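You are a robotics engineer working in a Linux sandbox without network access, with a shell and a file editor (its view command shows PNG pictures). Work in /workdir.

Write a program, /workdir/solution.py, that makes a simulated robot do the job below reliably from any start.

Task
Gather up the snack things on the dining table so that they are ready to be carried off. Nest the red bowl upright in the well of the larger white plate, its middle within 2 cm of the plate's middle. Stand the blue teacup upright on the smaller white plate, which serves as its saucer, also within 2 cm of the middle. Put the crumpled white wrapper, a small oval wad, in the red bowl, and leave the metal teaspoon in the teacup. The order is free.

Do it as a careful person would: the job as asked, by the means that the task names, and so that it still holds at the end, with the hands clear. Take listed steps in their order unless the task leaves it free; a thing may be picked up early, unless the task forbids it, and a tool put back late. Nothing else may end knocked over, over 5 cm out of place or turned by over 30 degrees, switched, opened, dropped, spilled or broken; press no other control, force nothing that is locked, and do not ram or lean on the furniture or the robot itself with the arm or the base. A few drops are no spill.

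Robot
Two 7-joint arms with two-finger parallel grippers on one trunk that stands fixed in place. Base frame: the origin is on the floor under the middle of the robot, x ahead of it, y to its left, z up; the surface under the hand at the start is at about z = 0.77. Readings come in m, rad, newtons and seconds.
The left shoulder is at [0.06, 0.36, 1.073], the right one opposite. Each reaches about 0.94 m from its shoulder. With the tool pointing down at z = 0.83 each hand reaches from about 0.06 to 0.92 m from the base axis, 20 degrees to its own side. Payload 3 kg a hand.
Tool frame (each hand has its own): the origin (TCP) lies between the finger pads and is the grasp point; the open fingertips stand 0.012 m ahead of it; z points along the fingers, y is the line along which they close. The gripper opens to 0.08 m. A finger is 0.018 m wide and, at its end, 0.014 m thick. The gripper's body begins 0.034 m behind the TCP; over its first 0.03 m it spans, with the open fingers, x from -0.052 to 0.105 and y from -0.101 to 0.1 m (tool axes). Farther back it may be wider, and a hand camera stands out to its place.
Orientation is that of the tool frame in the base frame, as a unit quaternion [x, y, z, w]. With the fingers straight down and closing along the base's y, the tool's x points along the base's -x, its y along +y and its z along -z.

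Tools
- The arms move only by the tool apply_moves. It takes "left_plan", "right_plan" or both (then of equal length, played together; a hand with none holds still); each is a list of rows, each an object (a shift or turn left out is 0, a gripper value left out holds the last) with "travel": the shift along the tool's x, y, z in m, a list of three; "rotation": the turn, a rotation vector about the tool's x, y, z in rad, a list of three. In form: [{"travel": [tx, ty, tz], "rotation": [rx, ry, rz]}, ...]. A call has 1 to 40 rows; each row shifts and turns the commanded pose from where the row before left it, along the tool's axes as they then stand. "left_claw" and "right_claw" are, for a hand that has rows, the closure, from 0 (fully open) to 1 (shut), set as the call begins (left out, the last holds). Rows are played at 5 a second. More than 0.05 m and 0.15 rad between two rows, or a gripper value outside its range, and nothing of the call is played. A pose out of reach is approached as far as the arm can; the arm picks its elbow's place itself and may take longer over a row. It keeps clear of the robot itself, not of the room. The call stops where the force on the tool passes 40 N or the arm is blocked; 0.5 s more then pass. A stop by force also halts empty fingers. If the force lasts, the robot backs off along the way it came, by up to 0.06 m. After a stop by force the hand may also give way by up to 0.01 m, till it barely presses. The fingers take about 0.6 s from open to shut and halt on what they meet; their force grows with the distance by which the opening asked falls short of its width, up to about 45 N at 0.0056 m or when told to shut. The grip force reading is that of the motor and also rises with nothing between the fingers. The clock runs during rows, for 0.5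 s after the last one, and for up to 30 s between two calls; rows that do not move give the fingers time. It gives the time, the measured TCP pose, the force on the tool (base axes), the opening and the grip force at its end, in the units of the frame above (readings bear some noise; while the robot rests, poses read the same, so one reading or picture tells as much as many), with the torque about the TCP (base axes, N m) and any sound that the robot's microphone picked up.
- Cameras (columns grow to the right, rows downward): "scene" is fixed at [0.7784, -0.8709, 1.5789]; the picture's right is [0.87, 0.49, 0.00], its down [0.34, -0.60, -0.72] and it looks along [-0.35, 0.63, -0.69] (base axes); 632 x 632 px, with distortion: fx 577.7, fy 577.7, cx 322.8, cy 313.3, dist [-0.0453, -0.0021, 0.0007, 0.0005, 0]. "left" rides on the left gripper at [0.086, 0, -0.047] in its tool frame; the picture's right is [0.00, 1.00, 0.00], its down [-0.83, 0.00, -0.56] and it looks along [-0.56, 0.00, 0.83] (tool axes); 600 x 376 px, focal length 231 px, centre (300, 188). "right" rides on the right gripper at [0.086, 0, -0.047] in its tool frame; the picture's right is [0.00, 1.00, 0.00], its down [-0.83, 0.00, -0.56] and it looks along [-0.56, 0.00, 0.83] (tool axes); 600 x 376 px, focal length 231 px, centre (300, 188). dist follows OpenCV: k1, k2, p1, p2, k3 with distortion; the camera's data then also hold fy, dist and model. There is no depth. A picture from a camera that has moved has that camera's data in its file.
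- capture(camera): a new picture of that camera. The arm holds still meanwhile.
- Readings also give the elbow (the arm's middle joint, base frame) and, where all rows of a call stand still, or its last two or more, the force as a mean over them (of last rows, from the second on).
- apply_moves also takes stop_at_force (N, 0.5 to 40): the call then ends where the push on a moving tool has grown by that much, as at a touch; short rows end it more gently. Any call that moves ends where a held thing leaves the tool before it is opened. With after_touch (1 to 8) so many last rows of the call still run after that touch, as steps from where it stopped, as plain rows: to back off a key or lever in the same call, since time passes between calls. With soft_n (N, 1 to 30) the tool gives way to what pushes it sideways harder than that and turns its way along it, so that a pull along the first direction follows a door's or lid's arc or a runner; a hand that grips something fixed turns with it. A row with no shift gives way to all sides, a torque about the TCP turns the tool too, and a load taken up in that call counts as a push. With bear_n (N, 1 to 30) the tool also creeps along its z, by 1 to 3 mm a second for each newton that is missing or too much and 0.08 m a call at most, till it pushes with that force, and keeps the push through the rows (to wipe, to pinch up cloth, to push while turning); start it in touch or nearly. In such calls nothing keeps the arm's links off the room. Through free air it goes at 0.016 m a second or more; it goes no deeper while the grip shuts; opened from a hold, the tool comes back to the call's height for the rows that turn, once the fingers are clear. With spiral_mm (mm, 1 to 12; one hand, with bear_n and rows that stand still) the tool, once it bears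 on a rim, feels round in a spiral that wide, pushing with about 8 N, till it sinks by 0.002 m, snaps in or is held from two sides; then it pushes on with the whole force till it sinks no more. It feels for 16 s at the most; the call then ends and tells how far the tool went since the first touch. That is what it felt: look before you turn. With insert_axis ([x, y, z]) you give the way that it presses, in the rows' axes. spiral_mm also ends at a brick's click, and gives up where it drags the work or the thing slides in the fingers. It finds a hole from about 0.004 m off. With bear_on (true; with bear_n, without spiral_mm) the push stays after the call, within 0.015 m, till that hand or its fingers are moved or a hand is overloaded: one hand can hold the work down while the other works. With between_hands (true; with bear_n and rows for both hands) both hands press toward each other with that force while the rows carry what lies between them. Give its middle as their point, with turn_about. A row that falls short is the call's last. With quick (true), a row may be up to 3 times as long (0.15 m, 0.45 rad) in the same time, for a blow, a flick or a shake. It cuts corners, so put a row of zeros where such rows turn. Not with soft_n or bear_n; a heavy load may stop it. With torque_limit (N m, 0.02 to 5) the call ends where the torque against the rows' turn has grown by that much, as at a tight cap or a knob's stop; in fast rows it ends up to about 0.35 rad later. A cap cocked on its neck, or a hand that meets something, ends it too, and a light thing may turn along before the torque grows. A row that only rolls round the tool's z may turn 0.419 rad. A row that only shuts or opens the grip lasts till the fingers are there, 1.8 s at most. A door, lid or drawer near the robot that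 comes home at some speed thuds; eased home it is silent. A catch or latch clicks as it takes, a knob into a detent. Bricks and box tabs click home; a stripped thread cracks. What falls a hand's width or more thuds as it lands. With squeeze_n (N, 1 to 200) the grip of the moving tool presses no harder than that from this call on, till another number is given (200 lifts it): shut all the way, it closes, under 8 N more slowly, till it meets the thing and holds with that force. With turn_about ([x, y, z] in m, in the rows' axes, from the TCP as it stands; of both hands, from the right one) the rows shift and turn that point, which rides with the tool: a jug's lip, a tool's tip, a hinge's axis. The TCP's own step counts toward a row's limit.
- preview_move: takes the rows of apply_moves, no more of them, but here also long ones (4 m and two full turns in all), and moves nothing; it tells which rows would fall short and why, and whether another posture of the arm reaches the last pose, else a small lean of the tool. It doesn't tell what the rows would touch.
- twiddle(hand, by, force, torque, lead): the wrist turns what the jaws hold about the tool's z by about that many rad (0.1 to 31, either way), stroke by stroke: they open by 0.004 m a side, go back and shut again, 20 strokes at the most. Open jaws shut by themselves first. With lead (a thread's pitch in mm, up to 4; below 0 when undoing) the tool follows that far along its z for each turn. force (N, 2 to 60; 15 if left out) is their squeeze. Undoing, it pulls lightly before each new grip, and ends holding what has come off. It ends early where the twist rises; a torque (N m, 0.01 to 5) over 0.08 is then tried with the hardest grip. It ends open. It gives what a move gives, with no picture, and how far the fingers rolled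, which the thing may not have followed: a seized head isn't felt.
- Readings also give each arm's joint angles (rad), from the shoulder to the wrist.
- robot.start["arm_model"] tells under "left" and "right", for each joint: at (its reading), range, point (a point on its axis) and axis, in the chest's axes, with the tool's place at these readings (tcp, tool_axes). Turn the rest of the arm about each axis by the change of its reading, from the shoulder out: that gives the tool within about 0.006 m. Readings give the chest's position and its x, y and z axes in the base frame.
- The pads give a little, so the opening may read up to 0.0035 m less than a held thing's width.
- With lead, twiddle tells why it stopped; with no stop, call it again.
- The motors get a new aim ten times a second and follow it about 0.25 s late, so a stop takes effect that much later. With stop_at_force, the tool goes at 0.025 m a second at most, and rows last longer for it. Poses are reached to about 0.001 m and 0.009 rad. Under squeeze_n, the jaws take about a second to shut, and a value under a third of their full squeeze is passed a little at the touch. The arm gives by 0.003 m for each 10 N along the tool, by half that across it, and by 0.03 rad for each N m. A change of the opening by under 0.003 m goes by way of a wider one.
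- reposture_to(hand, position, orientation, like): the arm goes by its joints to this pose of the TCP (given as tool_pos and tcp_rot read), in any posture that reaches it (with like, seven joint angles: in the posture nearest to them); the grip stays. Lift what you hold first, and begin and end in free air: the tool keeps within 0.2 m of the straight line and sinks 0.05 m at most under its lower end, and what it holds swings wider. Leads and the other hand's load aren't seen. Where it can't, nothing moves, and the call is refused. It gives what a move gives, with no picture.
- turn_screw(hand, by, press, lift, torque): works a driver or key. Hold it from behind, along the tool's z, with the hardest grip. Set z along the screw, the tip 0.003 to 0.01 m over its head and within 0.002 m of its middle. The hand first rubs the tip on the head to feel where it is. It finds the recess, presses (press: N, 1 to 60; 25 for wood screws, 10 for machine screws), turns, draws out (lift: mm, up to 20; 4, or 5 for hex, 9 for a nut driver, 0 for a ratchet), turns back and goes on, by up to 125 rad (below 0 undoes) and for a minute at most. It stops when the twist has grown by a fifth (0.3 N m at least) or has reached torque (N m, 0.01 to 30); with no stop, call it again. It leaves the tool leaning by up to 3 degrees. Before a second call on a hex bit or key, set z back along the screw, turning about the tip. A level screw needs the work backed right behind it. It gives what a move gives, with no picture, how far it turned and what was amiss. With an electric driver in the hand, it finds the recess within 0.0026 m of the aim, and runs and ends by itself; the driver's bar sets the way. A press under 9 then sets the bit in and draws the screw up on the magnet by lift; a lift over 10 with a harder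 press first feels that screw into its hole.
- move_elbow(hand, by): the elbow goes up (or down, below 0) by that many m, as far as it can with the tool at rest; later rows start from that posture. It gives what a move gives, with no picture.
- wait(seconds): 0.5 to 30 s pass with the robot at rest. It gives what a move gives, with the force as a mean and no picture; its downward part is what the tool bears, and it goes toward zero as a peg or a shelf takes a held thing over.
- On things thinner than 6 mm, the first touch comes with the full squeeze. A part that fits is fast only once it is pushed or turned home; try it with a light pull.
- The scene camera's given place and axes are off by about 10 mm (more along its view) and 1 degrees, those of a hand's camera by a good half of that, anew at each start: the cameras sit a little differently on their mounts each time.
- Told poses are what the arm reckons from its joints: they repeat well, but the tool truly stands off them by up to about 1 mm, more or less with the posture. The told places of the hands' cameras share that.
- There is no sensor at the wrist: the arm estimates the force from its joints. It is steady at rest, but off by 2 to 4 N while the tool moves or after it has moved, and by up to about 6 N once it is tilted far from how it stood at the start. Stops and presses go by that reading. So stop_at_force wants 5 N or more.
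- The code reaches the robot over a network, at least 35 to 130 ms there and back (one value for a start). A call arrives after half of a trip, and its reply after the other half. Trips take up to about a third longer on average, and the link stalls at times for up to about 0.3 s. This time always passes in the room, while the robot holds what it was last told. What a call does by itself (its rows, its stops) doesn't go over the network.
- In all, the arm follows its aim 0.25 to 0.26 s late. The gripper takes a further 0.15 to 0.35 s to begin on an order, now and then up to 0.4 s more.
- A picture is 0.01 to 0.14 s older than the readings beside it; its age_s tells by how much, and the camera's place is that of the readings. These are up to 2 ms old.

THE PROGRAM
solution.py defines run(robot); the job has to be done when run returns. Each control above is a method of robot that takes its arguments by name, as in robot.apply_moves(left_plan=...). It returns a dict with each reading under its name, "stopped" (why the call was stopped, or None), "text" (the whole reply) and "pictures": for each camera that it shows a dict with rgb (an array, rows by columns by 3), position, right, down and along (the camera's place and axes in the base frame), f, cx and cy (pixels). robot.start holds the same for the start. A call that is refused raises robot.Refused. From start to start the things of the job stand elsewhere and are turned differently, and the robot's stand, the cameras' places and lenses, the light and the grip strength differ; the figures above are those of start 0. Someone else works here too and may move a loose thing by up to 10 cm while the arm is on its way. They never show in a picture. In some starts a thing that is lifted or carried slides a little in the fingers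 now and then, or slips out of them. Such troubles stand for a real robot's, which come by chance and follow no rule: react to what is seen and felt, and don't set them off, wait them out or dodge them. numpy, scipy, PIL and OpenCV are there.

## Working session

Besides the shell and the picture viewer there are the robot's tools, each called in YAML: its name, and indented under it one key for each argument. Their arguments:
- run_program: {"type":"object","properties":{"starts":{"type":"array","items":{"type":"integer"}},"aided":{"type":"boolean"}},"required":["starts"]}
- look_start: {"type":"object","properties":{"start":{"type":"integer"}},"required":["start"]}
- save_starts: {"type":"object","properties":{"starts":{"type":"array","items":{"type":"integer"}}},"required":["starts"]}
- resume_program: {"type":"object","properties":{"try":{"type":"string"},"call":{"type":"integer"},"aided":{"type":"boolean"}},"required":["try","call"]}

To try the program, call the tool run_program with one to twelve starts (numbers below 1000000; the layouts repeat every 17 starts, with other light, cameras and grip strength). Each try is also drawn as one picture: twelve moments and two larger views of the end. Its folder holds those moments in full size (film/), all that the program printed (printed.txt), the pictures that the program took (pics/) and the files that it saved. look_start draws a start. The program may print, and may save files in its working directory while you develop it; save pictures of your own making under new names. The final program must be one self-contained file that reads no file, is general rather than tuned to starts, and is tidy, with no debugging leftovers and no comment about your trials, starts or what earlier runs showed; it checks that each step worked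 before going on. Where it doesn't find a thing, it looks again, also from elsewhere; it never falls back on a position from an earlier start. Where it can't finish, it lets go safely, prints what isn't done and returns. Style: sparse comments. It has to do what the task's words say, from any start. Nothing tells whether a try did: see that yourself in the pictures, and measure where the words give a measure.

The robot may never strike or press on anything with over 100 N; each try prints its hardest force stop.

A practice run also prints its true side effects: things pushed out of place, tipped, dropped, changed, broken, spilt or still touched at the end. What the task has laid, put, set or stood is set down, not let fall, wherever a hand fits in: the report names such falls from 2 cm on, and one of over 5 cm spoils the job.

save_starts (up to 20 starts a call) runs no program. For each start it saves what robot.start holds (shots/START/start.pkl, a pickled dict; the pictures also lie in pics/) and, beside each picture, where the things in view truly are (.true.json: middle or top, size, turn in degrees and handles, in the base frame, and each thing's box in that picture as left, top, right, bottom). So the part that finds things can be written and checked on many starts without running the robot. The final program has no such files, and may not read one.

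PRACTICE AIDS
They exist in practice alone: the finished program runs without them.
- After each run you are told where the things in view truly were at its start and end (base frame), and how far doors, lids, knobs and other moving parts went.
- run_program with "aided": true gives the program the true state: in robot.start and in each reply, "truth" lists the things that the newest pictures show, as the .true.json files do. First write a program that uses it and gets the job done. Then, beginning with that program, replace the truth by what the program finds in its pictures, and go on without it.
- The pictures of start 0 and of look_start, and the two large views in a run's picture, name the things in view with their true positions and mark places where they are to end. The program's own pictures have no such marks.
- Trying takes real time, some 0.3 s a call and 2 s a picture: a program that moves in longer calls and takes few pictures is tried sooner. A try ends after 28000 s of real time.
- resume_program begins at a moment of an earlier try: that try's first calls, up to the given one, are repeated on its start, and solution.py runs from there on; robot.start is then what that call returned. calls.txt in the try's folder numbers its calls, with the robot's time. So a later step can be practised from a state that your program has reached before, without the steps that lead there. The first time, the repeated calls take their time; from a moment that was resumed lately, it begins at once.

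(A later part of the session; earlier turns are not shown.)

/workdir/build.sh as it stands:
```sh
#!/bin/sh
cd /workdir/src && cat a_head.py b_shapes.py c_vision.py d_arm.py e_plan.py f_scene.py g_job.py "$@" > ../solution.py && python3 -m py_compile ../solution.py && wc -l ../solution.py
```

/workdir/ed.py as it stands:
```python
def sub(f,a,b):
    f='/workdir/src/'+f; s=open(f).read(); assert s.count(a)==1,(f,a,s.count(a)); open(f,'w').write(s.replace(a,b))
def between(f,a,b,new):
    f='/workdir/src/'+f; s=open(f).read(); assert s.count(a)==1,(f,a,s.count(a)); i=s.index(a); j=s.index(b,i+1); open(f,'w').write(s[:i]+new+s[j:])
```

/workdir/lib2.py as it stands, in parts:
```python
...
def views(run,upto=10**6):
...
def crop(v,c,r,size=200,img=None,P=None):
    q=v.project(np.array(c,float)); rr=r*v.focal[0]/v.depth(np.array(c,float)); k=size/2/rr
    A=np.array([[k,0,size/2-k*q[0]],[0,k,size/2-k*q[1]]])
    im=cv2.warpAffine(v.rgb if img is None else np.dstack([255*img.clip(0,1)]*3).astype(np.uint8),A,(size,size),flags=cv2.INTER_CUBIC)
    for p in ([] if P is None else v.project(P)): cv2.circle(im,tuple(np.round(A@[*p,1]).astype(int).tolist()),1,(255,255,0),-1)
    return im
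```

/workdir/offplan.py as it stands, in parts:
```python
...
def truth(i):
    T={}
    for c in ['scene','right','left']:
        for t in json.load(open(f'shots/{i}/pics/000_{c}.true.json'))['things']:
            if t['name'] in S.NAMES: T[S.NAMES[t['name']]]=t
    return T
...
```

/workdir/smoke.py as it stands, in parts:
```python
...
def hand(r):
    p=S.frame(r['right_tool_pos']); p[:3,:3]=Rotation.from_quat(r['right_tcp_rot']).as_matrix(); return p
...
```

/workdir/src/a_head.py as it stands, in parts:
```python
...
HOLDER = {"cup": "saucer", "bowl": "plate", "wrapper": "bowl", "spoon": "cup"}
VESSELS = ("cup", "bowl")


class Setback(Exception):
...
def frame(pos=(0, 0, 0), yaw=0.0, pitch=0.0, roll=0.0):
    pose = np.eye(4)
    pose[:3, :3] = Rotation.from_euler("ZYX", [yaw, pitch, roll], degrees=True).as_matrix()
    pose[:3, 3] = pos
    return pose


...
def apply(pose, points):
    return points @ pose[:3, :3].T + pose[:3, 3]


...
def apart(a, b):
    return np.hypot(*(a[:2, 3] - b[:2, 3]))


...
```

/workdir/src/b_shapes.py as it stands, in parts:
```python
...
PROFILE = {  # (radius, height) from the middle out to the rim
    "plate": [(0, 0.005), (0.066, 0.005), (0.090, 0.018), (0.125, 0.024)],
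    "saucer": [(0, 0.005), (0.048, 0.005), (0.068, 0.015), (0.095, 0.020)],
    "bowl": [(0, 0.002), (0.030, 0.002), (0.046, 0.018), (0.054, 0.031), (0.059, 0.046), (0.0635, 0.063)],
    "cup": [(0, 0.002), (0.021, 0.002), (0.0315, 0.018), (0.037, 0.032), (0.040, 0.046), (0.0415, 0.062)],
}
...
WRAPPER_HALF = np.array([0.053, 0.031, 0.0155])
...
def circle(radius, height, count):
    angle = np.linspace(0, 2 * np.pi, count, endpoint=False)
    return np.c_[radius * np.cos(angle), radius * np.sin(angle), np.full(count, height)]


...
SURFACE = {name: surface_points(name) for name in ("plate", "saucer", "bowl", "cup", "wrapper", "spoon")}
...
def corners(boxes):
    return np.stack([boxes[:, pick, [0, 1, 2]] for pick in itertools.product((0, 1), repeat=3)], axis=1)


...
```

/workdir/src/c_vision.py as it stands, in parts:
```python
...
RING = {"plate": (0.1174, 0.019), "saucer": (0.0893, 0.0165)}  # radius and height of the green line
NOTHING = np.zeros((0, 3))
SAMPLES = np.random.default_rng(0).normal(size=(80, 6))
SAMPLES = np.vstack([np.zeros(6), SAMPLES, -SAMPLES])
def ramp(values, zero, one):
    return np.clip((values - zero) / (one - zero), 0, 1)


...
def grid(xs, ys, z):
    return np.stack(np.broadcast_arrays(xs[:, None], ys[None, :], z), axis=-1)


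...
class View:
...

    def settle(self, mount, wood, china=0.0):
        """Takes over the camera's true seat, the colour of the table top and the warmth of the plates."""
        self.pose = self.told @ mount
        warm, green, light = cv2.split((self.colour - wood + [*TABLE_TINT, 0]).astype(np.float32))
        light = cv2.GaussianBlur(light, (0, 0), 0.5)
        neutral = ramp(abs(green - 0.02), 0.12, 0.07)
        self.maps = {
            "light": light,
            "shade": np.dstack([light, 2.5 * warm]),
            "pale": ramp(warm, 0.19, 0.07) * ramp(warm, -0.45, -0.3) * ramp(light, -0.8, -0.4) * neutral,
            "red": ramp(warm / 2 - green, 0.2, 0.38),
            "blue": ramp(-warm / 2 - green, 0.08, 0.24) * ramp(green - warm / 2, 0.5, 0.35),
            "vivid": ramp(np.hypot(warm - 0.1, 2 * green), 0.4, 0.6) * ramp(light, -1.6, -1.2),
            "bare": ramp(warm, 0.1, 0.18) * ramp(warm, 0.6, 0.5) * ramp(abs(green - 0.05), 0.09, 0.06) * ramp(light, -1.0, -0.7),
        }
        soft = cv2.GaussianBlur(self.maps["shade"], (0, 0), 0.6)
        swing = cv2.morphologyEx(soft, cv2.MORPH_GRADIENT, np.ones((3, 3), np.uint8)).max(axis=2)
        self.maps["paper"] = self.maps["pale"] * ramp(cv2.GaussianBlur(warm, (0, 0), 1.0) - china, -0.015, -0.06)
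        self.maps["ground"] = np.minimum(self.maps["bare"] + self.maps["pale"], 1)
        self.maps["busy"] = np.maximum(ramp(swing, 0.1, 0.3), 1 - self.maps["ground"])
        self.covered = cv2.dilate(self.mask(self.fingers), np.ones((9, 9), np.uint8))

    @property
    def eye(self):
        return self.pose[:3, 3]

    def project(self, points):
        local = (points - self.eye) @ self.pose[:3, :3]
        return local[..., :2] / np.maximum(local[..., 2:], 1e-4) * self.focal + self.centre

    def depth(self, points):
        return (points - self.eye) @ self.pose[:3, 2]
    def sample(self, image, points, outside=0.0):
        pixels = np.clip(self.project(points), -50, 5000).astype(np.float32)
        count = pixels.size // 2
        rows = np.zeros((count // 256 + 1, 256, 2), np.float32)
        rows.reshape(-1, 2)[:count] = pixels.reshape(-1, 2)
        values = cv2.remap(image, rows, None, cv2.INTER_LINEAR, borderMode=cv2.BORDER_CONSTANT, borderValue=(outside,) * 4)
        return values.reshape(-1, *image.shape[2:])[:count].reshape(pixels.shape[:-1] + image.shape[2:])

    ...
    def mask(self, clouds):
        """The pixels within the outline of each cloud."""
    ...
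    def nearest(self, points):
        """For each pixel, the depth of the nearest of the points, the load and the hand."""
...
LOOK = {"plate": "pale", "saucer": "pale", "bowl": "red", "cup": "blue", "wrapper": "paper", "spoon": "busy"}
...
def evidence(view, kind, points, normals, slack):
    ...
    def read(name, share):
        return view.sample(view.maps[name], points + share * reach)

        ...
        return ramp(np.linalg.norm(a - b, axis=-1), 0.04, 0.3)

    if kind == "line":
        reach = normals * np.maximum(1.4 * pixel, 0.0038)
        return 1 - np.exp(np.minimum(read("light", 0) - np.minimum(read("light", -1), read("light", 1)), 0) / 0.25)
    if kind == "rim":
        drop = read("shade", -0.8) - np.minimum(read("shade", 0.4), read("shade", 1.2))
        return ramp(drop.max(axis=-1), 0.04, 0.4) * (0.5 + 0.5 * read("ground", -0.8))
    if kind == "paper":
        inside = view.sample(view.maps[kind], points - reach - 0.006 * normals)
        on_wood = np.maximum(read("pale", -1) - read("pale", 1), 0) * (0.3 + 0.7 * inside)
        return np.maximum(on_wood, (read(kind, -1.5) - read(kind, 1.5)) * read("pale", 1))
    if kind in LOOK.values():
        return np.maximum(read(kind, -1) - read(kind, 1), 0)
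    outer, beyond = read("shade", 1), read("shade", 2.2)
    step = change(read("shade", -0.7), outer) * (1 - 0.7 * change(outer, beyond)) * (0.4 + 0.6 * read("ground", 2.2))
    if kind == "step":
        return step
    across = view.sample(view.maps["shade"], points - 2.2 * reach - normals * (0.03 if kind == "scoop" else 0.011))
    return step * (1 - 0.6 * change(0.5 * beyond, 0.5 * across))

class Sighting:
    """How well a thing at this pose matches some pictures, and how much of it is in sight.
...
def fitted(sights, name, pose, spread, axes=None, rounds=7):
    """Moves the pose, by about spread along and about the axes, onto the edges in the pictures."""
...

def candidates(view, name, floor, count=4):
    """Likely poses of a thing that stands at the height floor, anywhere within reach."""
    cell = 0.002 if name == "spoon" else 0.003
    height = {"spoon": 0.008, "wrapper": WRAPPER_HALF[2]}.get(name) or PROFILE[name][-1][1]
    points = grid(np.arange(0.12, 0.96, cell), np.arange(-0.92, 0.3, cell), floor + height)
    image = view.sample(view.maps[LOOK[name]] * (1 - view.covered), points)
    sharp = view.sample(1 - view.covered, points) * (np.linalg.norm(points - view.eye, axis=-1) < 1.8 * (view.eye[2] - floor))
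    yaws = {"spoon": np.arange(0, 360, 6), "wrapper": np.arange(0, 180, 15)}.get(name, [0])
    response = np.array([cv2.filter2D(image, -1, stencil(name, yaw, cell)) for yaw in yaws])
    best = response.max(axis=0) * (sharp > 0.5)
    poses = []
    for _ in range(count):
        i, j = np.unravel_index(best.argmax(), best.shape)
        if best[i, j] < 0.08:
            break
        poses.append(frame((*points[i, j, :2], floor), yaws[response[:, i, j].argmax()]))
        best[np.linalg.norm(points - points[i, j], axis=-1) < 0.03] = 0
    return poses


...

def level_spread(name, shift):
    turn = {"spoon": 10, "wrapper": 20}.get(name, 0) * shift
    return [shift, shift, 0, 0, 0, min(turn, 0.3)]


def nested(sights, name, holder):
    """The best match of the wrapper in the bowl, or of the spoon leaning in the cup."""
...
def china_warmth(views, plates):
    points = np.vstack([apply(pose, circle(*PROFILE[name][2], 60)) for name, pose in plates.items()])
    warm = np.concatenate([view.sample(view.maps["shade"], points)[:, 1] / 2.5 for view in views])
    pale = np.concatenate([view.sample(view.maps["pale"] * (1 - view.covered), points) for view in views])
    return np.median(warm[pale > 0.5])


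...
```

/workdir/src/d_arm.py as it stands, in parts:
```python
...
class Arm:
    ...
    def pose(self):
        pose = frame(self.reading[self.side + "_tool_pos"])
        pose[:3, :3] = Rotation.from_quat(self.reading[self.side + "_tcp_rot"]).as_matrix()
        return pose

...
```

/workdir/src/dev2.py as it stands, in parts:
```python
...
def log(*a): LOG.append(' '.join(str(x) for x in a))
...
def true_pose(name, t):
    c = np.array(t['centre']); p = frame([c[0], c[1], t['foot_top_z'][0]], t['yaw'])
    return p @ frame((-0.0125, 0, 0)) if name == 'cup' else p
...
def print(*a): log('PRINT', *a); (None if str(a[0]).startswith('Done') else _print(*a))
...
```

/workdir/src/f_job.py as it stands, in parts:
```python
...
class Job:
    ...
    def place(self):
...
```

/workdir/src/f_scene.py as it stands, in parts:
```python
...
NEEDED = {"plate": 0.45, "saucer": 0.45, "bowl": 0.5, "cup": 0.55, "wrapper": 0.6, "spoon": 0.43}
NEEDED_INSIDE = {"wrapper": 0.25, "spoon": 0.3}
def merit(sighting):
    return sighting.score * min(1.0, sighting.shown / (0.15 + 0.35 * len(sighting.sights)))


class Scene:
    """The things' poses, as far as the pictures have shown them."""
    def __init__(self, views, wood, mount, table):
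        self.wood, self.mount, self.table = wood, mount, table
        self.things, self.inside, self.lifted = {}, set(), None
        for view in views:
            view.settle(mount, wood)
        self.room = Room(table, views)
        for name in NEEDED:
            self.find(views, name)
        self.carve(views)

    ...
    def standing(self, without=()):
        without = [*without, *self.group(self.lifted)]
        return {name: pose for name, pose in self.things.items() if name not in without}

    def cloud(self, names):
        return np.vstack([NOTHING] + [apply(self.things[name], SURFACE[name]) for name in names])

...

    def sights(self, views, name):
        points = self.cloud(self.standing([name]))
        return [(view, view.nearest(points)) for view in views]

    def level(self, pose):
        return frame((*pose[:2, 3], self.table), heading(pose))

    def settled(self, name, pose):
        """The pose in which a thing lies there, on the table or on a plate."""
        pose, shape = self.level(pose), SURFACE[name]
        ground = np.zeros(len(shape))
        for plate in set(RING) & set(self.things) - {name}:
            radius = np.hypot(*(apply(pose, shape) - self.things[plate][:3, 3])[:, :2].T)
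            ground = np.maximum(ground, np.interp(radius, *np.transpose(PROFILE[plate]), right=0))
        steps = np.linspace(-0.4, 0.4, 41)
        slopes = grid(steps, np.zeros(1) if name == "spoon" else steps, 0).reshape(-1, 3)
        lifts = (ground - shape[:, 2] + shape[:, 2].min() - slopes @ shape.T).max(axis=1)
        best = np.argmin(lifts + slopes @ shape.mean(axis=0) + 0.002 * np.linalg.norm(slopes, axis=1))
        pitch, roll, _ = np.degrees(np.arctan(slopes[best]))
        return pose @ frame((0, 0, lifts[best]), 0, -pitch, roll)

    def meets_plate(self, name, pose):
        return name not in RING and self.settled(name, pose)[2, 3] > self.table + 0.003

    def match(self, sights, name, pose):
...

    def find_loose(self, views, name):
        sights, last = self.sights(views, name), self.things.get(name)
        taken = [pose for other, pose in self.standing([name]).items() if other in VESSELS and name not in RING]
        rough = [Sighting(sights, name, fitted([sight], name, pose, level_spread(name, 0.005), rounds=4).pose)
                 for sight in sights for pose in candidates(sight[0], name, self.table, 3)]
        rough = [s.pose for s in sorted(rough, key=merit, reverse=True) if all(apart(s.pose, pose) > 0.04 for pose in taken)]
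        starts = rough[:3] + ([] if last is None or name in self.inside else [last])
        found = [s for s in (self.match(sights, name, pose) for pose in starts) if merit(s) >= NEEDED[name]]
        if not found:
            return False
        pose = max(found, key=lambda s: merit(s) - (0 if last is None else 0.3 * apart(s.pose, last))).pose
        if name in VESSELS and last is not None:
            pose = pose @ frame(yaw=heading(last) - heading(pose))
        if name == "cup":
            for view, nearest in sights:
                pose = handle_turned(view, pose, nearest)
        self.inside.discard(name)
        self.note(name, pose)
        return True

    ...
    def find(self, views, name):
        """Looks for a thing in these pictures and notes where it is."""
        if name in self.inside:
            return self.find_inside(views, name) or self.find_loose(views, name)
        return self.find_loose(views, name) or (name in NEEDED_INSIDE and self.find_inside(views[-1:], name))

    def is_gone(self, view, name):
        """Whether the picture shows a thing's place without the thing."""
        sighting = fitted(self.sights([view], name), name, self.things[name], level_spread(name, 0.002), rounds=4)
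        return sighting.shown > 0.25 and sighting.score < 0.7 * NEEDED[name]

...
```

```bash
cd /workdir && cat ed.py && cp -r src src_011b && cat > e1.py <<'E'
from ed import *
V='src/c_vision.py'
sub(V,'''    def settle(self, mount, wood, china=0.0):
        """Takes over the camera's true seat, the colour of the table top and the warmth of the plates."""''','''    def settle(self, mount, wood):
        """Takes over the camera's true seat and the colour of the table top."""''')
sub(V,'''        self.maps["paper"] = self.maps["pale"] * ramp(cv2.GaussianBlur(warm, (0, 0), 1.0) - china, -0.015, -0.06)
''','')
sub(V,'''    @property
    def eye(self):''','''    def mark_paper(self, china, warmth):
        """The wrapper is pale; against the china, it is told by being a little bluer."""
        bluer = ramp(cv2.GaussianBlur(self.maps["shade"][..., 1] / 2.5, (0, 0), 1.0) - warmth, -0.015, -0.05)
        bluer = cv2.morphologyEx(bluer * self.maps["pale"], cv2.MORPH_OPEN, np.ones((5, 5), np.uint8))
        self.maps["paper"] = np.where(china > 0, bluer, self.maps["pale"]).astype(np.float32)

    @property
    def eye(self):''')
sub(V,'''    if kind == "paper":
        inside = view.sample(view.maps[kind], points - reach - 0.006 * normals)
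        on_wood = np.maximum(read("pale", -1) - read("pale", 1), 0) * (0.3 + 0.7 * inside)
        return np.maximum(on_wood, (read(kind, -1.5) - read(kind, 1.5)) * read("pale", 1))
''','''    if kind == "paper":
        return np.maximum(np.maximum(read(kind, -1) - read(kind, 1), (read(kind, -2.5) - read(kind, 1.5)) * read("pale", 1)), 0)
''')
F='src/f_scene.py'
sub(F,'''        self.things, self.inside, self.lifted = {}, set(), None
''','''        self.things, self.inside, self.lifted = {}, set(), None
        self.china = 0.0
''')
sub(F,'''        for name in NEEDED:
            self.find(views, name)
''','''        self.china = china_warmth(views, {name: self.things[name] for name in RING if self.find(views, name)})
        for name in ("bowl", "cup", "wrapper", "spoon"):
            self.find(views, name)
''')
sub(F,'''        self.china = 0.0
''','')
sub(F,'''    def sights(self, views, name):
        points = self.cloud(self.standing([name]))
''','''    def sights(self, views, name):
        others = self.standing([name])
        for view in views if name == "wrapper" else ():
            plates = cv2.dilate(view.mask([self.cloud([plate]) for plate in RING if plate in others]), np.ones((5, 5), np.uint8))
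            mouths = view.mask([apply(others[vessel], circle(*PROFILE[vessel][-1], 36)) for vessel in VESSELS if vessel in others])
            view.mark_paper(plates - mouths, self.china)
        points = self.cloud(others)
''')
sub(F,'''        pose, shape = self.level(pose), SURFACE[name]
        ground = np.zeros(len(shape))
        for plate in set(RING) & set(self.things) - {name}:
            radius = np.hypot(*(apply(pose, shape) - self.things[plate][:3, 3])[:, :2].T)
            ground = np.maximum(ground, np.interp(radius, *np.transpose(PROFILE[plate]), right=0))
        steps = np.linspace(-0.4, 0.4, 41)
''','''        pose, shape = self.level(pose), SURFACE[name]
        ground = self.ground(apply(pose, shape)) - self.table
        steps = np.linspace(-0.5, 0.5, 41)
''')
sub(F,'''    def settled(self, name, pose):''','''    def ground(self, points):
        """The height of the table or the plate under each point."""
        height = np.zeros(len(points))
        for plate in set(RING) & set(self.things):
            radius = np.hypot(*(points - self.things[plate][:3, 3])[:, :2].T)
            height = np.maximum(height, np.interp(radius, *np.transpose(PROFILE[plate]), right=0))
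        return self.table + height

    def settled(self, name, pose):''')
E
python3 e1.py && ./build.sh dev2.py && cat > wr.py <<'E'
from lib2 import *
import sys, os
from multiprocessing import Pool
def scene(vs,w,m,t):
    sc=S.Scene.__new__(S.Scene); sc.table=t; sc.inside=set(); sc.lifted=None
    sc.china=S.china_warmth(vs[:6],{n:S.true_pose(n,vs[5].truth[n]) for n in S.RING}); return sc
def one(run):
    rows=[]
    vs,w,m,t=views(run,180 if run=='011_start7' else 999); sc=scene(vs,w,m,t)
    for k,v in enumerate(vs):
        T=v.truth if k>5 else vs[5].truth
        if v.holds: continue
        tw=T['wrapper']; inb=np.hypot(*(np.array(tw['centre'])-T['bowl']['centre'])[:2])<0.03; onp=not inb and tw['centre'][2]>0.7885
        sc.things={n:S.true_pose(n,x) for n,x in T.items() if n!='wrapper' and x['tilt']<6}
        others=[sc.things[n] for n in S.VESSELS if n in sc.things]
        sg=sc.sights([v],'wrapper')
        P=S.frame((*tw['centre'][:2],tw['centre'][2]-0.0155),tw['yaw']); d=np.linalg.norm(v.eye-P[:3,3]); high=v.hand[2,3]>0.93
        B=S.true_pose('bowl',T['bowl'])
        if np.hypot(*(v.eye+v.pose[:3,2]*(v.eye[2]-0.8)/-v.pose[2,2]-B[:3,3])[:2])<0.1 and high:
            s=S.nested(sg,'wrapper',B); rows.append(('nested' if inb else 'empty',s.score,s.shown,0,run,v.n))
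        if not inb:
            s=sc.match(sg,'wrapper',P)
            if s.shown>0.5 and (high or d<0.2): rows.append((('plate' if onp else 'table')+(('far' if d>0.36 else 'insp') if high else 'low'),s.score,s.shown,1000*S.apart(s.pose,P),run,v.n))
        if high:
            C=S.candidates(v,'wrapper',0.77,3); F=[sc.match(sg,'wrapper',p) for p in C]
            if not inb and s.shown>0.6: rows.append(('cand%d'%onp,float(any(S.apart(p,P)<0.03 for p in C)),1,0,run,v.n))
            for f in F:
                if S.apart(f.pose,P)>0.04 and all(S.apart(f.pose,o)>0.04 for o in others):
                    rows.append(('false'+('plate' if sc.meets_plate('wrapper',f.pose) else 'table'),S.merit(f),f.shown,0,run,v.n,f.pose[:2,3].round(2)))
    return rows
if __name__=='__main__':
    runs=[os.path.basename(os.path.dirname(p)) for a in sys.argv[1:] for p in sorted(glob.glob(f'runs/{a}*/log.pkl'))]
    R=sum(Pool(4).map(one,runs),[])
    for k in sorted({r[0] for r in R}):
        q=[r for r in R if r[0]==k]; r=np.array([x[1:4] for x in q]); print(k,len(r),'score',np.percentile(r[:,0],[0,5,25,50,95,100]),'mean %.2f'%r[:,0].mean(),'err',np.percentile(r[:,2],[50,95,100]))
        if k.startswith('false'): print('   ',[(x[4][4:],x[5],round(x[1],2),round(x[2],2),x[6].tolist()) for x in sorted(q,key=lambda x:-x[1])[:4]])
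E
nproc; time python3 wr.py 011
```

```text
def sub(f,a,b):
    f='/workdir/src/'+f; s=open(f).read(); assert s.count(a)==1,(f,a,s.count(a)); open(f,'w').write(s.replace(a,b))
def between(f,a,b,new):
    f='/workdir/src/'+f; s=open(f).read(); assert s.count(a)==1,(f,a,s.count(a)); i=s.index(a); j=s.index(b,i+1); open(f,'w').write(s[:i]+new+s[j:])
2
false 2 4 0.52 0.62 [ 0.58 -0.85]
false 2 22 0.47 0.53 [ 0.35 -0.75]
false 2 41 0.45 0.85 [ 0.57 -0.84]
false 2 104 0.69 0.44 [ 0.58 -0.47]
false 2 111 0.52 0.75 [ 0.8  -0.86]
false 2 111 0.48 0.75 [ 0.91 -0.49]
false 2 114 0.48 0.58 [ 0.8  -0.85]
false 2 123 0.51 0.74 [ 0.8  -0.86]
false 2 123 0.46 0.78 [ 0.91 -0.49]
false 3 10 0.47 0.89 [ 0.76 -0.22]
false 3 16 0.46 0.76 [ 0.36 -0.78]
false 3 41 0.46 0.72 [ 0.34 -0.73]
false 3 41 0.51 0.78 [ 0.91 -0.52]
false 3 118 0.49 0.76 [ 0.5  -0.54]
false 3 133 0.72 0.46 [ 0.58 -0.6 ]
false 3 133 0.61 0.44 [ 0.62 -0.51]
false 6 4 0.55 0.74 [ 0.89 -0.48]
false 6 7 0.56 1.0 [ 0.86 -0.58]
false 6 7 0.48 1.0 [ 0.52 -0.89]
false 6 16 0.63 0.48 [ 0.27 -0.82]
false 6 41 0.52 0.62 [ 0.86 -0.57]
false 6 41 0.49 0.78 [ 0.86 -0.53]
false 6 128 0.45 0.75 [ 0.74 -0.9 ]
false 6 131 0.83 0.47 [ 0.86 -0.57]
false 6 140 0.47 0.68 [ 0.75 -0.9 ]
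false 7 4 0.46 1.0 [ 0.21 -0.84]
false 7 7 0.46 1.0 [ 0.59 -0.92]
false 7 7 0.54 0.65 [ 0.77 -0.26]
false 7 13 0.59 1.0 [ 0.76 -0.25]
false 7 50 0.51 0.68 [ 0.91 -0.53]
false 7 50 0.5 0.76 [ 0.91 -0.57]
false 7 92 0.63 1.0 [ 0.76 -0.28]
false 7 92 0.54 1.0 [ 0.76 -0.25]
false 7 95 0.59 1.0 [ 0.76 -0.25]
false 7 98 0.46 0.58 [ 0.5  -0.57]
false 7 98 0.58 0.62 [ 0.49 -0.6 ]
false 7 101 0.47 0.86 [ 0.5  -0.56]
false 7 101 0.47 1.0 [ 0.21 -0.84]
false 7 104 0.51 0.82 [ 0.5  -0.59]
false 7 110 0.6 1.0 [ 0.76 -0.25]
false 7 113 0.49 0.99 [ 0.5  -0.56]
false 7 113 0.6 0.77 [ 0.49 -0.59]
false 7 134 0.68 0.44 [ 0.58 -0.53]
false 7 141 0.6 0.68 [ 0.91 -0.57]
false 7 141 0.51 0.71 [ 0.91 -0.54]
false 7 141 0.58 0.78 [ 0.49 -0.57]
false 7 144 0.54 0.82 [ 0.5  -0.57]
false 7 144 0.59 0.73 [ 0.51 -0.54]
false 7 147 0.64 0.39 [ 0.77 -0.26]
false 7 147 0.48 0.48 [ 0.75 -0.24]
false 7 150 0.47 0.81 [ 0.5 -0.6]
false 7 156 0.47 0.77 [ 0.5  -0.61]
false 7 159 0.47 0.89 [ 0.5  -0.56]
false 7 159 0.58 0.78 [ 0.49 -0.58]
false 7 162 0.53 0.86 [ 0.49 -0.59]
false 7 165 0.49 0.47 [0.91 0.07]
false 7 168 0.59 1.0 [ 0.76 -0.25]
false 7 168 0.52 1.0 [ 0.76 -0.24]
false 7 171 0.49 1.0 [ 0.5  -0.56]
false 7 171 0.59 0.78 [ 0.49 -0.59]
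false 12 4 0.55 0.56 [ 0.57 -0.85]
false 12 7 0.46 1.0 [ 0.56 -0.84]
false 12 16 0.46 0.68 [ 0.36 -0.78]
false 12 19 0.52 0.74 [ 0.17 -0.47]
false 12 22 0.48 0.7 [ 0.34 -0.75]
false 12 41 0.54 0.7 [ 0.91 -0.52]
false 12 41 0.53 0.64 [ 0.91 -0.48]
false 12 102 0.47 0.6 [ 0.36 -0.76]
false 12 102 0.74 0.38 [ 0.57 -0.84]
false 12 104 0.46 0.61 [ 0.55 -0.86]
false 12 114 0.51 0.67 [ 0.37 -0.75]
false 13 4 0.46 0.78 [ 0.58 -0.85]
false 13 22 0.54 0.6 [ 0.36 -0.75]
false 13 41 0.46 0.68 [ 0.34 -0.73]
false 13 104 0.47 0.81 [ 0.57 -0.84]
false 13 111 0.49 0.46 [ 0.72 -0.93]
false 13 114 0.46 0.62 [ 0.8  -0.85]
false 13 114 0.7 0.36 [ 0.91 -0.52]
false 13 123 0.54 0.43 [ 0.72 -0.93]
false 13 123 0.75 0.34 [ 0.91 -0.53]
false 14 7 0.49 1.0 [ 0.63 -0.87]
false 14 19 0.49 0.49 [ 0.52 -0.84]
false 14 22 0.55 0.52 [ 0.29 -0.75]
false 14 41 0.53 0.55 [ 0.29 -0.73]
false 14 66 0.48 0.81 [ 0.14 -0.45]
false 14 114 0.51 0.95 [ 0.63 -0.87]
false 14 114 0.51 0.53 [ 0.32 -0.75]
false 16 4 0.51 0.82 [ 0.57 -0.84]
false 16 7 0.47 1.0 [ 0.56 -0.84]
false 16 13 0.51 1.0 [ 0.76 -0.19]
false 16 16 0.46 0.78 [ 0.37 -0.78]
false 16 22 0.47 0.71 [ 0.37 -0.76]
false 16 41 0.46 0.75 [ 0.46 -0.88]
false 16 89 0.6 0.49 [ 0.62 -0.5 ]
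false 16 104 0.72 0.43 [ 0.63 -0.52]
false 16 104 0.68 0.4 [ 0.51 -0.49]
false 16 111 0.49 0.86 [ 0.92 -0.54]
false 16 111 0.49 0.65 [ 0.8  -0.85]
false 16 114 0.57 0.74 [ 0.51 -0.58]
false 16 114 0.61 0.55 [ 0.93 -0.54]
false 16 117 0.46 1.0 [ 0.77 -0.2 ]
false 16 123 0.59 0.75 [ 0.92 -0.54]
false 16 123 0.52 0.76 [ 0.93 -0.54]
false 16 123 0.53 0.59 [ 0.81 -0.84]
empty 17 score [0.06 0.06 0.06 0.06 0.07 0.07] err [0. 0. 0.]
false 341 score [0.02 0.09 0.3  0.37 0.58 0.77] err [0. 0. 0.]
nested 21 score [0.29 0.3  0.41 0.48 0.54 0.57] err [0. 0. 0.]
('cand', False) 87 score [0. 0. 1. 1. 1. 1.] err [0. 0. 0.]
('cand', True) 11 score [0.  0.  0.5 1.  1.  1. ] err [0. 0. 0.]
('plate', 'far') 11 score [0.4  0.4  0.41 0.48 0.55 0.59] err [ 5.59 12.79 13.42]
('plate', 'insp') 2 score [0.31 0.33 0.39 0.46 0.59 0.6 ] err [4.45 6.53 6.77]
('table', 'far') 61 score [0.48 0.54 0.67 0.77 0.88 0.9 ] err [ 3.81  6.79 11.26]
('table', 'insp') 18 score [0.48 0.59 0.73 0.81 0.92 0.92] err [2.04 4.71 5.31]
('table', 'low') 20 score [0.55 0.6  0.73 0.79 0.89 0.9 ] err [2.84 7.98 8.5 ]Traceback (most recent call last):
  File "/workdir/e1.py", line 3, in <module>
    sub(V,'''    def settle(self, mount, wood, china=0.0):
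    ~~~^^^^^^^^^^^^^^^^^^^^^^^^^^^^^^^^^^^^^^^^^^^^^^^^^^^
            """Takes over the camera's true seat, the colour of the table top and the warmth of the plates."""''','''    def settle(self, mount, wood):
            ^^^^^^^^^^^^^^^^^^^^^^^^^^^^^^^^^^^^^^^^^^^^^^^^^^^^^^^^^^^^^^^^^^^^^^^^^^^^^^^^^^^^^^^^^^^^^^^^^^^^^^^^^^^^^^^^^^^^^^^^^^^^^^^^^^^^^^^^^^^
            """Takes over the camera's true seat and the colour of the table top."""''')
            ^^^^^^^^^^^^^^^^^^^^^^^^^^^^^^^^^^^^^^^^^^^^^^^^^^^^^^^^^^^^^^^^^^^^^^^^^^^^
  File "/workdir/ed.py", line 2, in sub
    f='/workdir/src/'+f; s=open(f).read(); assert s.count(a)==1,(f,a,s.count(a)); open(f,'w').write(s.replace(a,b))
                           ~~~~^^^
FileNotFoundError: [Errno 2] No such file or directory: '/workdir/src/src/c_vision.py'

real	1m8.319s
user	1m6.402s
sys	0m1.744s
```

```bash
cd /workdir && sed -i "s#'src/c_vision.py'#'c_vision.py'#; s#'src/f_scene.py'#'f_scene.py'#" e1.py && python3 e1.py && ./build.sh dev2.py
cat > wr.py <<'E'
from lib2 import *
import sys, os
from multiprocessing import Pool
def scene(vs,w,m,t):
    sc=S.Scene.__new__(S.Scene); sc.table=t; sc.inside=set(); sc.lifted=None
    sc.china=S.china_warmth(vs[:6],{n:S.true_pose(n,vs[5].truth[n]) for n in S.RING}); return sc
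def one(run):
    rows=[]
    vs,w,m,t=views(run,180 if run=='011_start7' else 999); sc=scene(vs,w,m,t)
    for k,v in enumerate(vs):
        T=v.truth if k>5 else vs[5].truth
        if v.holds: continue
        tw=T['wrapper']; inb=np.hypot(*(np.array(tw['centre'])-T['bowl']['centre'])[:2])<0.03; onp=not inb and tw['centre'][2]>0.7885
        sc.things={n:S.true_pose(n,x) for n,x in T.items() if n!='wrapper' and x['tilt']<6}
        others=[sc.things[n] for n in S.VESSELS if n in sc.things]
        sg=sc.sights([v],'wrapper')
        P=S.frame((*tw['centre'][:2],tw['centre'][2]-0.0155),tw['yaw']); d=np.linalg.norm(v.eye-P[:3,3]); high=v.hand[2,3]>0.93
        B=S.true_pose('bowl',T['bowl'])
        if np.hypot(*(v.eye+v.pose[:3,2]*(v.eye[2]-0.8)/-v.pose[2,2]-B[:3,3])[:2])<0.1 and high:
            s=S.nested(sg,'wrapper',B); rows.append(('nested' if inb else 'empty',s.score,s.shown,0,run,v.n))
        if not inb:
            s=sc.match(sg,'wrapper',P)
            if s.shown>0.5 and (high or d<0.2): rows.append((('plate' if onp else 'table')+(('far' if d>0.36 else 'insp') if high else 'low'),s.score,s.shown,1000*S.apart(s.pose,P),run,v.n))
        if high:
            C=S.candidates(v,'wrapper',0.77,3); F=[sc.match(sg,'wrapper',p) for p in C]
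            if not inb and s.shown>0.6: rows.append(('cand%d'%onp,float(any(S.apart(p,P)<0.03 for p in C)),1,0,run,v.n))
            for f in F:
                if S.apart(f.pose,P)>0.04 and all(S.apart(f.pose,o)>0.04 for o in others):
                    rows.append(('false'+('plate' if sc.meets_plate('wrapper',f.pose) else 'table'),S.merit(f),f.shown,0,run,v.n,f.pose[:2,3].round(2)))
    return rows
if __name__=='__main__':
    runs=[os.path.basename(os.path.dirname(p)) for a in sys.argv[1:] for p in sorted(glob.glob(f'runs/{a}*/log.pkl'))]
    R=sum(Pool(2).map(one,runs),[])
    for k in sorted({r[0] for r in R}):
        q=[r for r in R if r[0]==k]; r=np.array([x[1:4] for x in q]); print(k,len(r),'score',np.percentile(r[:,0],[0,5,25,50,95,100]),'mean %.2f'%r[:,0].mean(),'err',np.percentile(r[:,2],[50,95,100]))
        if k.startswith('false'): print('   ',[(x[4][4:],x[5],float(round(x[1],2)),float(round(x[2],2)),x[6].tolist()) for x in sorted(q,key=lambda x:-x[1])[:4]])
E
time OMP_NUM_THREADS=1 python3 wr.py 011 2>&1 | tail -20
```

```text
1399 ../solution.py
cand0 78 score [1. 1. 1. 1. 1. 1.] mean 1.00 err [0. 0. 0.]
cand1 11 score [0. 0. 0. 0. 1. 1.] mean 0.27 err [0. 0. 0.]
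empty 23 score [0.06 0.06 0.06 0.07 0.07 0.08] mean 0.07 err [0. 0. 0.]
falseplate 35 score [0.   0.06 0.29 0.46 0.58 0.69] mean 0.39 err [0. 0. 0.]
    [('start14', 89, 0.69, 0.54, [0.49, -0.5]), ('start7', 92, 0.59, 0.62, [0.5, -0.58]), ('start7', 174, 0.57, 0.55, [0.5, -0.58]), ('start7', 116, 0.55, 0.58, [0.5, -0.58])]
falsetable 281 score [0.   0.13 0.32 0.39 0.54 0.63] mean 0.37 err [0. 0. 0.]
    [('start3', 41, 0.63, 0.63, [0.14, -0.39]), ('start12', 4, 0.61, 0.64, [0.57, -0.84]), ('start3', 19, 0.59, 0.49, [0.56, -0.84]), ('start14', 19, 0.59, 0.5, [0.52, -0.84])]
nested 21 score [0.5  0.58 0.63 0.67 0.73 0.74] mean 0.65 err [0. 0. 0.]
platefar 11 score [0.51 0.52 0.58 0.66 0.73 0.75] mean 0.63 err [ 5.73 12.09 15.29]
plateinsp 2 score [0.51 0.52 0.56 0.62 0.72 0.73] mean 0.62 err [4.42 6.04 6.22]
tablefar 61 score [0.43 0.68 0.75 0.81 0.91 0.94] mean 0.80 err [2.51 6.18 8.3 ]
tableinsp 18 score [0.62 0.75 0.82 0.84 0.93 0.94] mean 0.84 err [1.69 3.61 3.77]
tablelow 20 score [0.75 0.76 0.8  0.83 0.91 0.91] mean 0.83 err [2.59 6.67 7.03]
real	0m34.711s
user	0m57.405s
sys	0m2.912s
```

```bash
cd /workdir && cat > t8.py <<'E'
from wr import *
ims=[];ms=[]
for run,ns in (('011_start14',[89]),('011_start7',[92,174,116,113]),('011_start16',[114])):
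    vs,w,m,t=views(run,180); sc=scene(vs,w,m,t)
    for v in vs:
        if v.n in ns:
            T=v.truth; sc.things={n:S.true_pose(n,x) for n,x in T.items() if n!='wrapper' and x['tilt']<6}; sg=sc.sights([v],'wrapper')
            F=[sc.match(sg,'wrapper',p) for p in S.candidates(v,'wrapper',0.77,4) if S.apart(p,sc.things['saucer'])<0.12]
            P=np.vstack([e[3] for e in max(F,key=S.merit).edges]) if F else None
            c=T['saucer']['centre']; ims.append(crop(v,c,0.12,200,None,P)); ms.append(crop(v,c,0.12,200,v.maps['paper']))
cv2.imwrite('v.png',np.vstack([np.hstack(ims),np.hstack(ms)])[...,::-1])
E
python3 t8.py
```

```text
(no output)
```

View /workdir/v.png

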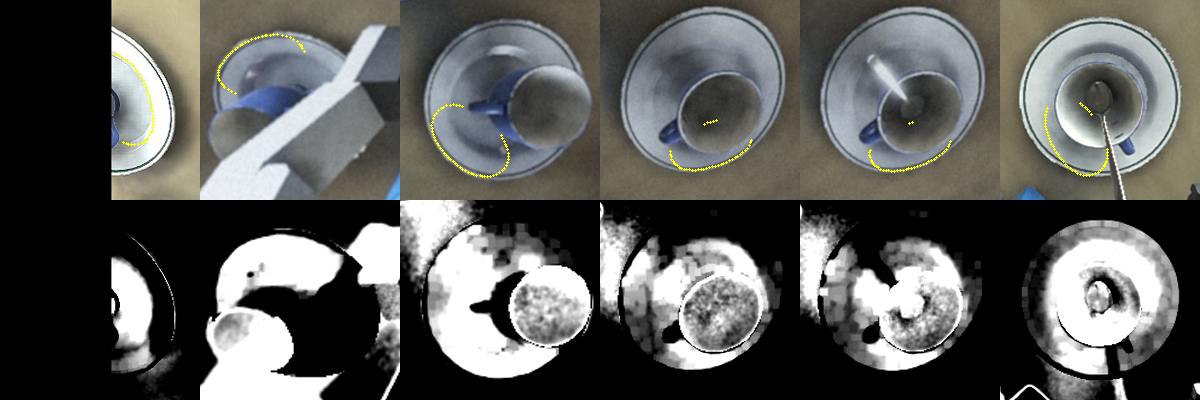

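```bash
cd /workdir && cat > e2.py <<'E'
from ed import *
V='c_vision.py'
between(V,'    def mark_paper','    @property\n    def eye','''    def mark_paper(self, things, china):
        """The wrapper is pale; on a plate it is told by being bluer, except where the cup tints the china."""
        def discs(names, radius=None):
            return self.mask([apply(things[name], circle(*(radius or PROFILE[name][-1]), 36)) for name in names if name in things])

        bluer = ramp(cv2.GaussianBlur(self.maps["shade"][..., 1] / 2.5, (0, 0), 1.0) - china, -0.015, -0.05)
        bluer = cv2.morphologyEx(bluer * self.maps["pale"], cv2.MORPH_OPEN, np.ones((5, 5), np.uint8))
        plates = cv2.dilate(self.mask([apply(things[name], SURFACE[name]) for name in RING if name in things]), np.ones((5, 5), np.uint8))
        self.maps["paper"] = np.where(plates > discs(["bowl"]), bluer * (1 - discs(["cup"], (0.115, 0.015))), self.maps["pale"])

''')
between(V,'def candidates(','    image = view.sample(view.maps[LOOK','''def candidates(view, name, floor, count, area=WORK_AREA):
    """Likely poses of a thing that stands at the height floor, between the area's two corners."""
    cell = 0.002 if name == "spoon" else 0.003
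    height = {"spoon": 0.008, "wrapper": WRAPPER_HALF[2]}.get(name) or PROFILE[name][-1][1]
    points = grid(np.arange(*area[:, 0], cell), np.arange(*area[:, 1], cell), floor + height)
''')
sub(V,'''NOTHING = np.zeros((0, 3))
''','''WORK_AREA = np.array([(0.12, -0.92), (0.96, 0.3)])
NOTHING = np.zeros((0, 3))
''')
F='f_scene.py'
between(F,'    def sights(','    def level','''    def sights(self, views, name):
        others = self.standing([name])
        if name == "wrapper":
            for view in views:
                view.mark_paper(others, self.china)
        return [(view, view.nearest(self.cloud(others))) for view in views]

''')
between(F,'    def find_loose','        if name in VESSELS and last is not None','''    def needed(self, name, pose):
        return NEEDED[name] * (0.78 if name in RIDERS and self.meets_plate(name, pose) else 1)

    def find_loose(self, views, name):
        """Looks on the table and the plates; for the wrapper and the spoon, only near their last known place."""
        sights, last = self.sights(views, name), self.things.get(name)
        area = last[:2, 3] + [[-0.22], [0.22]] if name in RIDERS and last is not None else WORK_AREA
        taken = [pose for other, pose in self.standing([name]).items() if other in VESSELS and name not in RING]
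        rough = [Sighting(sights, name, fitted([sight], name, pose, level_spread(name, 0.005), rounds=4).pose)
                 for sight in sights for pose in candidates(sight[0], name, self.table, 4, area)]
        rough = [s.pose for s in sorted(rough, key=merit, reverse=True) if all(apart(s.pose, pose) > 0.04 for pose in taken)]
        starts = rough[:4] + ([] if last is None or name in self.inside else [last])
        found = [s for s in (self.match(sights, name, pose) for pose in starts) if merit(s) >= self.needed(name, s.pose)]
        if not found:
            return False
        pose = max(found, key=lambda s: merit(s) - (0 if last is None else 0.3 * apart(s.pose, last))).pose
''')
sub(F,'''self.find_loose(views, name) or (name in NEEDED_INSIDE and''','''self.find_loose(views, name) or (name in RIDERS and''')
sub(F,'''sighting.score < 0.7 * NEEDED[name]''','''sighting.score < 0.7 * self.needed(name, self.things[name])''')
sub(F,'''        for name in ("bowl", "cup", "wrapper", "spoon"):''','''        for name in VESSELS + RIDERS:''')
sub('a_head.py','''VESSELS = ("cup", "bowl")
''','''VESSELS = ("cup", "bowl")
RIDERS = ("wrapper", "spoon")
''')
E
python3 e2.py && ./build.sh dev2.py && sed -i "s/C=S.candidates(v,'wrapper',0.77,3)/C=S.candidates(v,'wrapper',0.77,4,P[:2,3]+[[-0.22],[0.22]])/" wr.py && OMP_NUM_THREADS=1 python3 wr.py 011 2>&1 | tail -20
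```

```text
1408 ../solution.py
cand0 78 score [1. 1. 1. 1. 1. 1.] mean 1.00 err [0. 0. 0.]
cand1 11 score [1. 1. 1. 1. 1. 1.] mean 1.00 err [0. 0. 0.]
empty 23 score [0.06 0.06 0.06 0.07 0.07 0.08] mean 0.07 err [0. 0. 0.]
falseplate 24 score [0.07 0.13 0.19 0.26 0.37 0.37] mean 0.25 err [0. 0. 0.]
    [('start14', 89, 0.37, 0.25, [0.46, -0.04]), ('start7', 22, 0.37, 0.89, [0.64, -0.51]), ('start7', 171, 0.35, 0.71, [0.46, -0.15]), ('start7', 50, 0.34, 1.0, [0.65, -0.51])]
falsetable 146 score [0.   0.06 0.2  0.28 0.46 0.53] mean 0.28 err [0. 0. 0.]
    [('start13', 19, 0.53, 0.47, [0.76, -0.05]), ('start16', 44, 0.52, 1.0, [0.75, -0.24]), ('start2', 44, 0.52, 0.97, [0.75, -0.25]), ('start12', 44, 0.51, 1.0, [0.74, -0.24])]
nested 21 score [0.5  0.58 0.63 0.67 0.73 0.74] mean 0.65 err [0. 0. 0.]
platefar 11 score [0.51 0.52 0.58 0.66 0.73 0.75] mean 0.63 err [ 5.73 12.09 15.29]
plateinsp 2 score [0.51 0.52 0.56 0.62 0.72 0.73] mean 0.62 err [4.42 6.04 6.22]
tablefar 61 score [0.43 0.68 0.75 0.81 0.91 0.94] mean 0.80 err [2.51 6.18 8.3 ]
tableinsp 18 score [0.62 0.75 0.82 0.84 0.93 0.94] mean 0.84 err [1.69 3.61 3.77]
tablelow 20 score [0.75 0.76 0.8  0.83 0.91 0.91] mean 0.83 err [2.59 6.67 7.03]
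```

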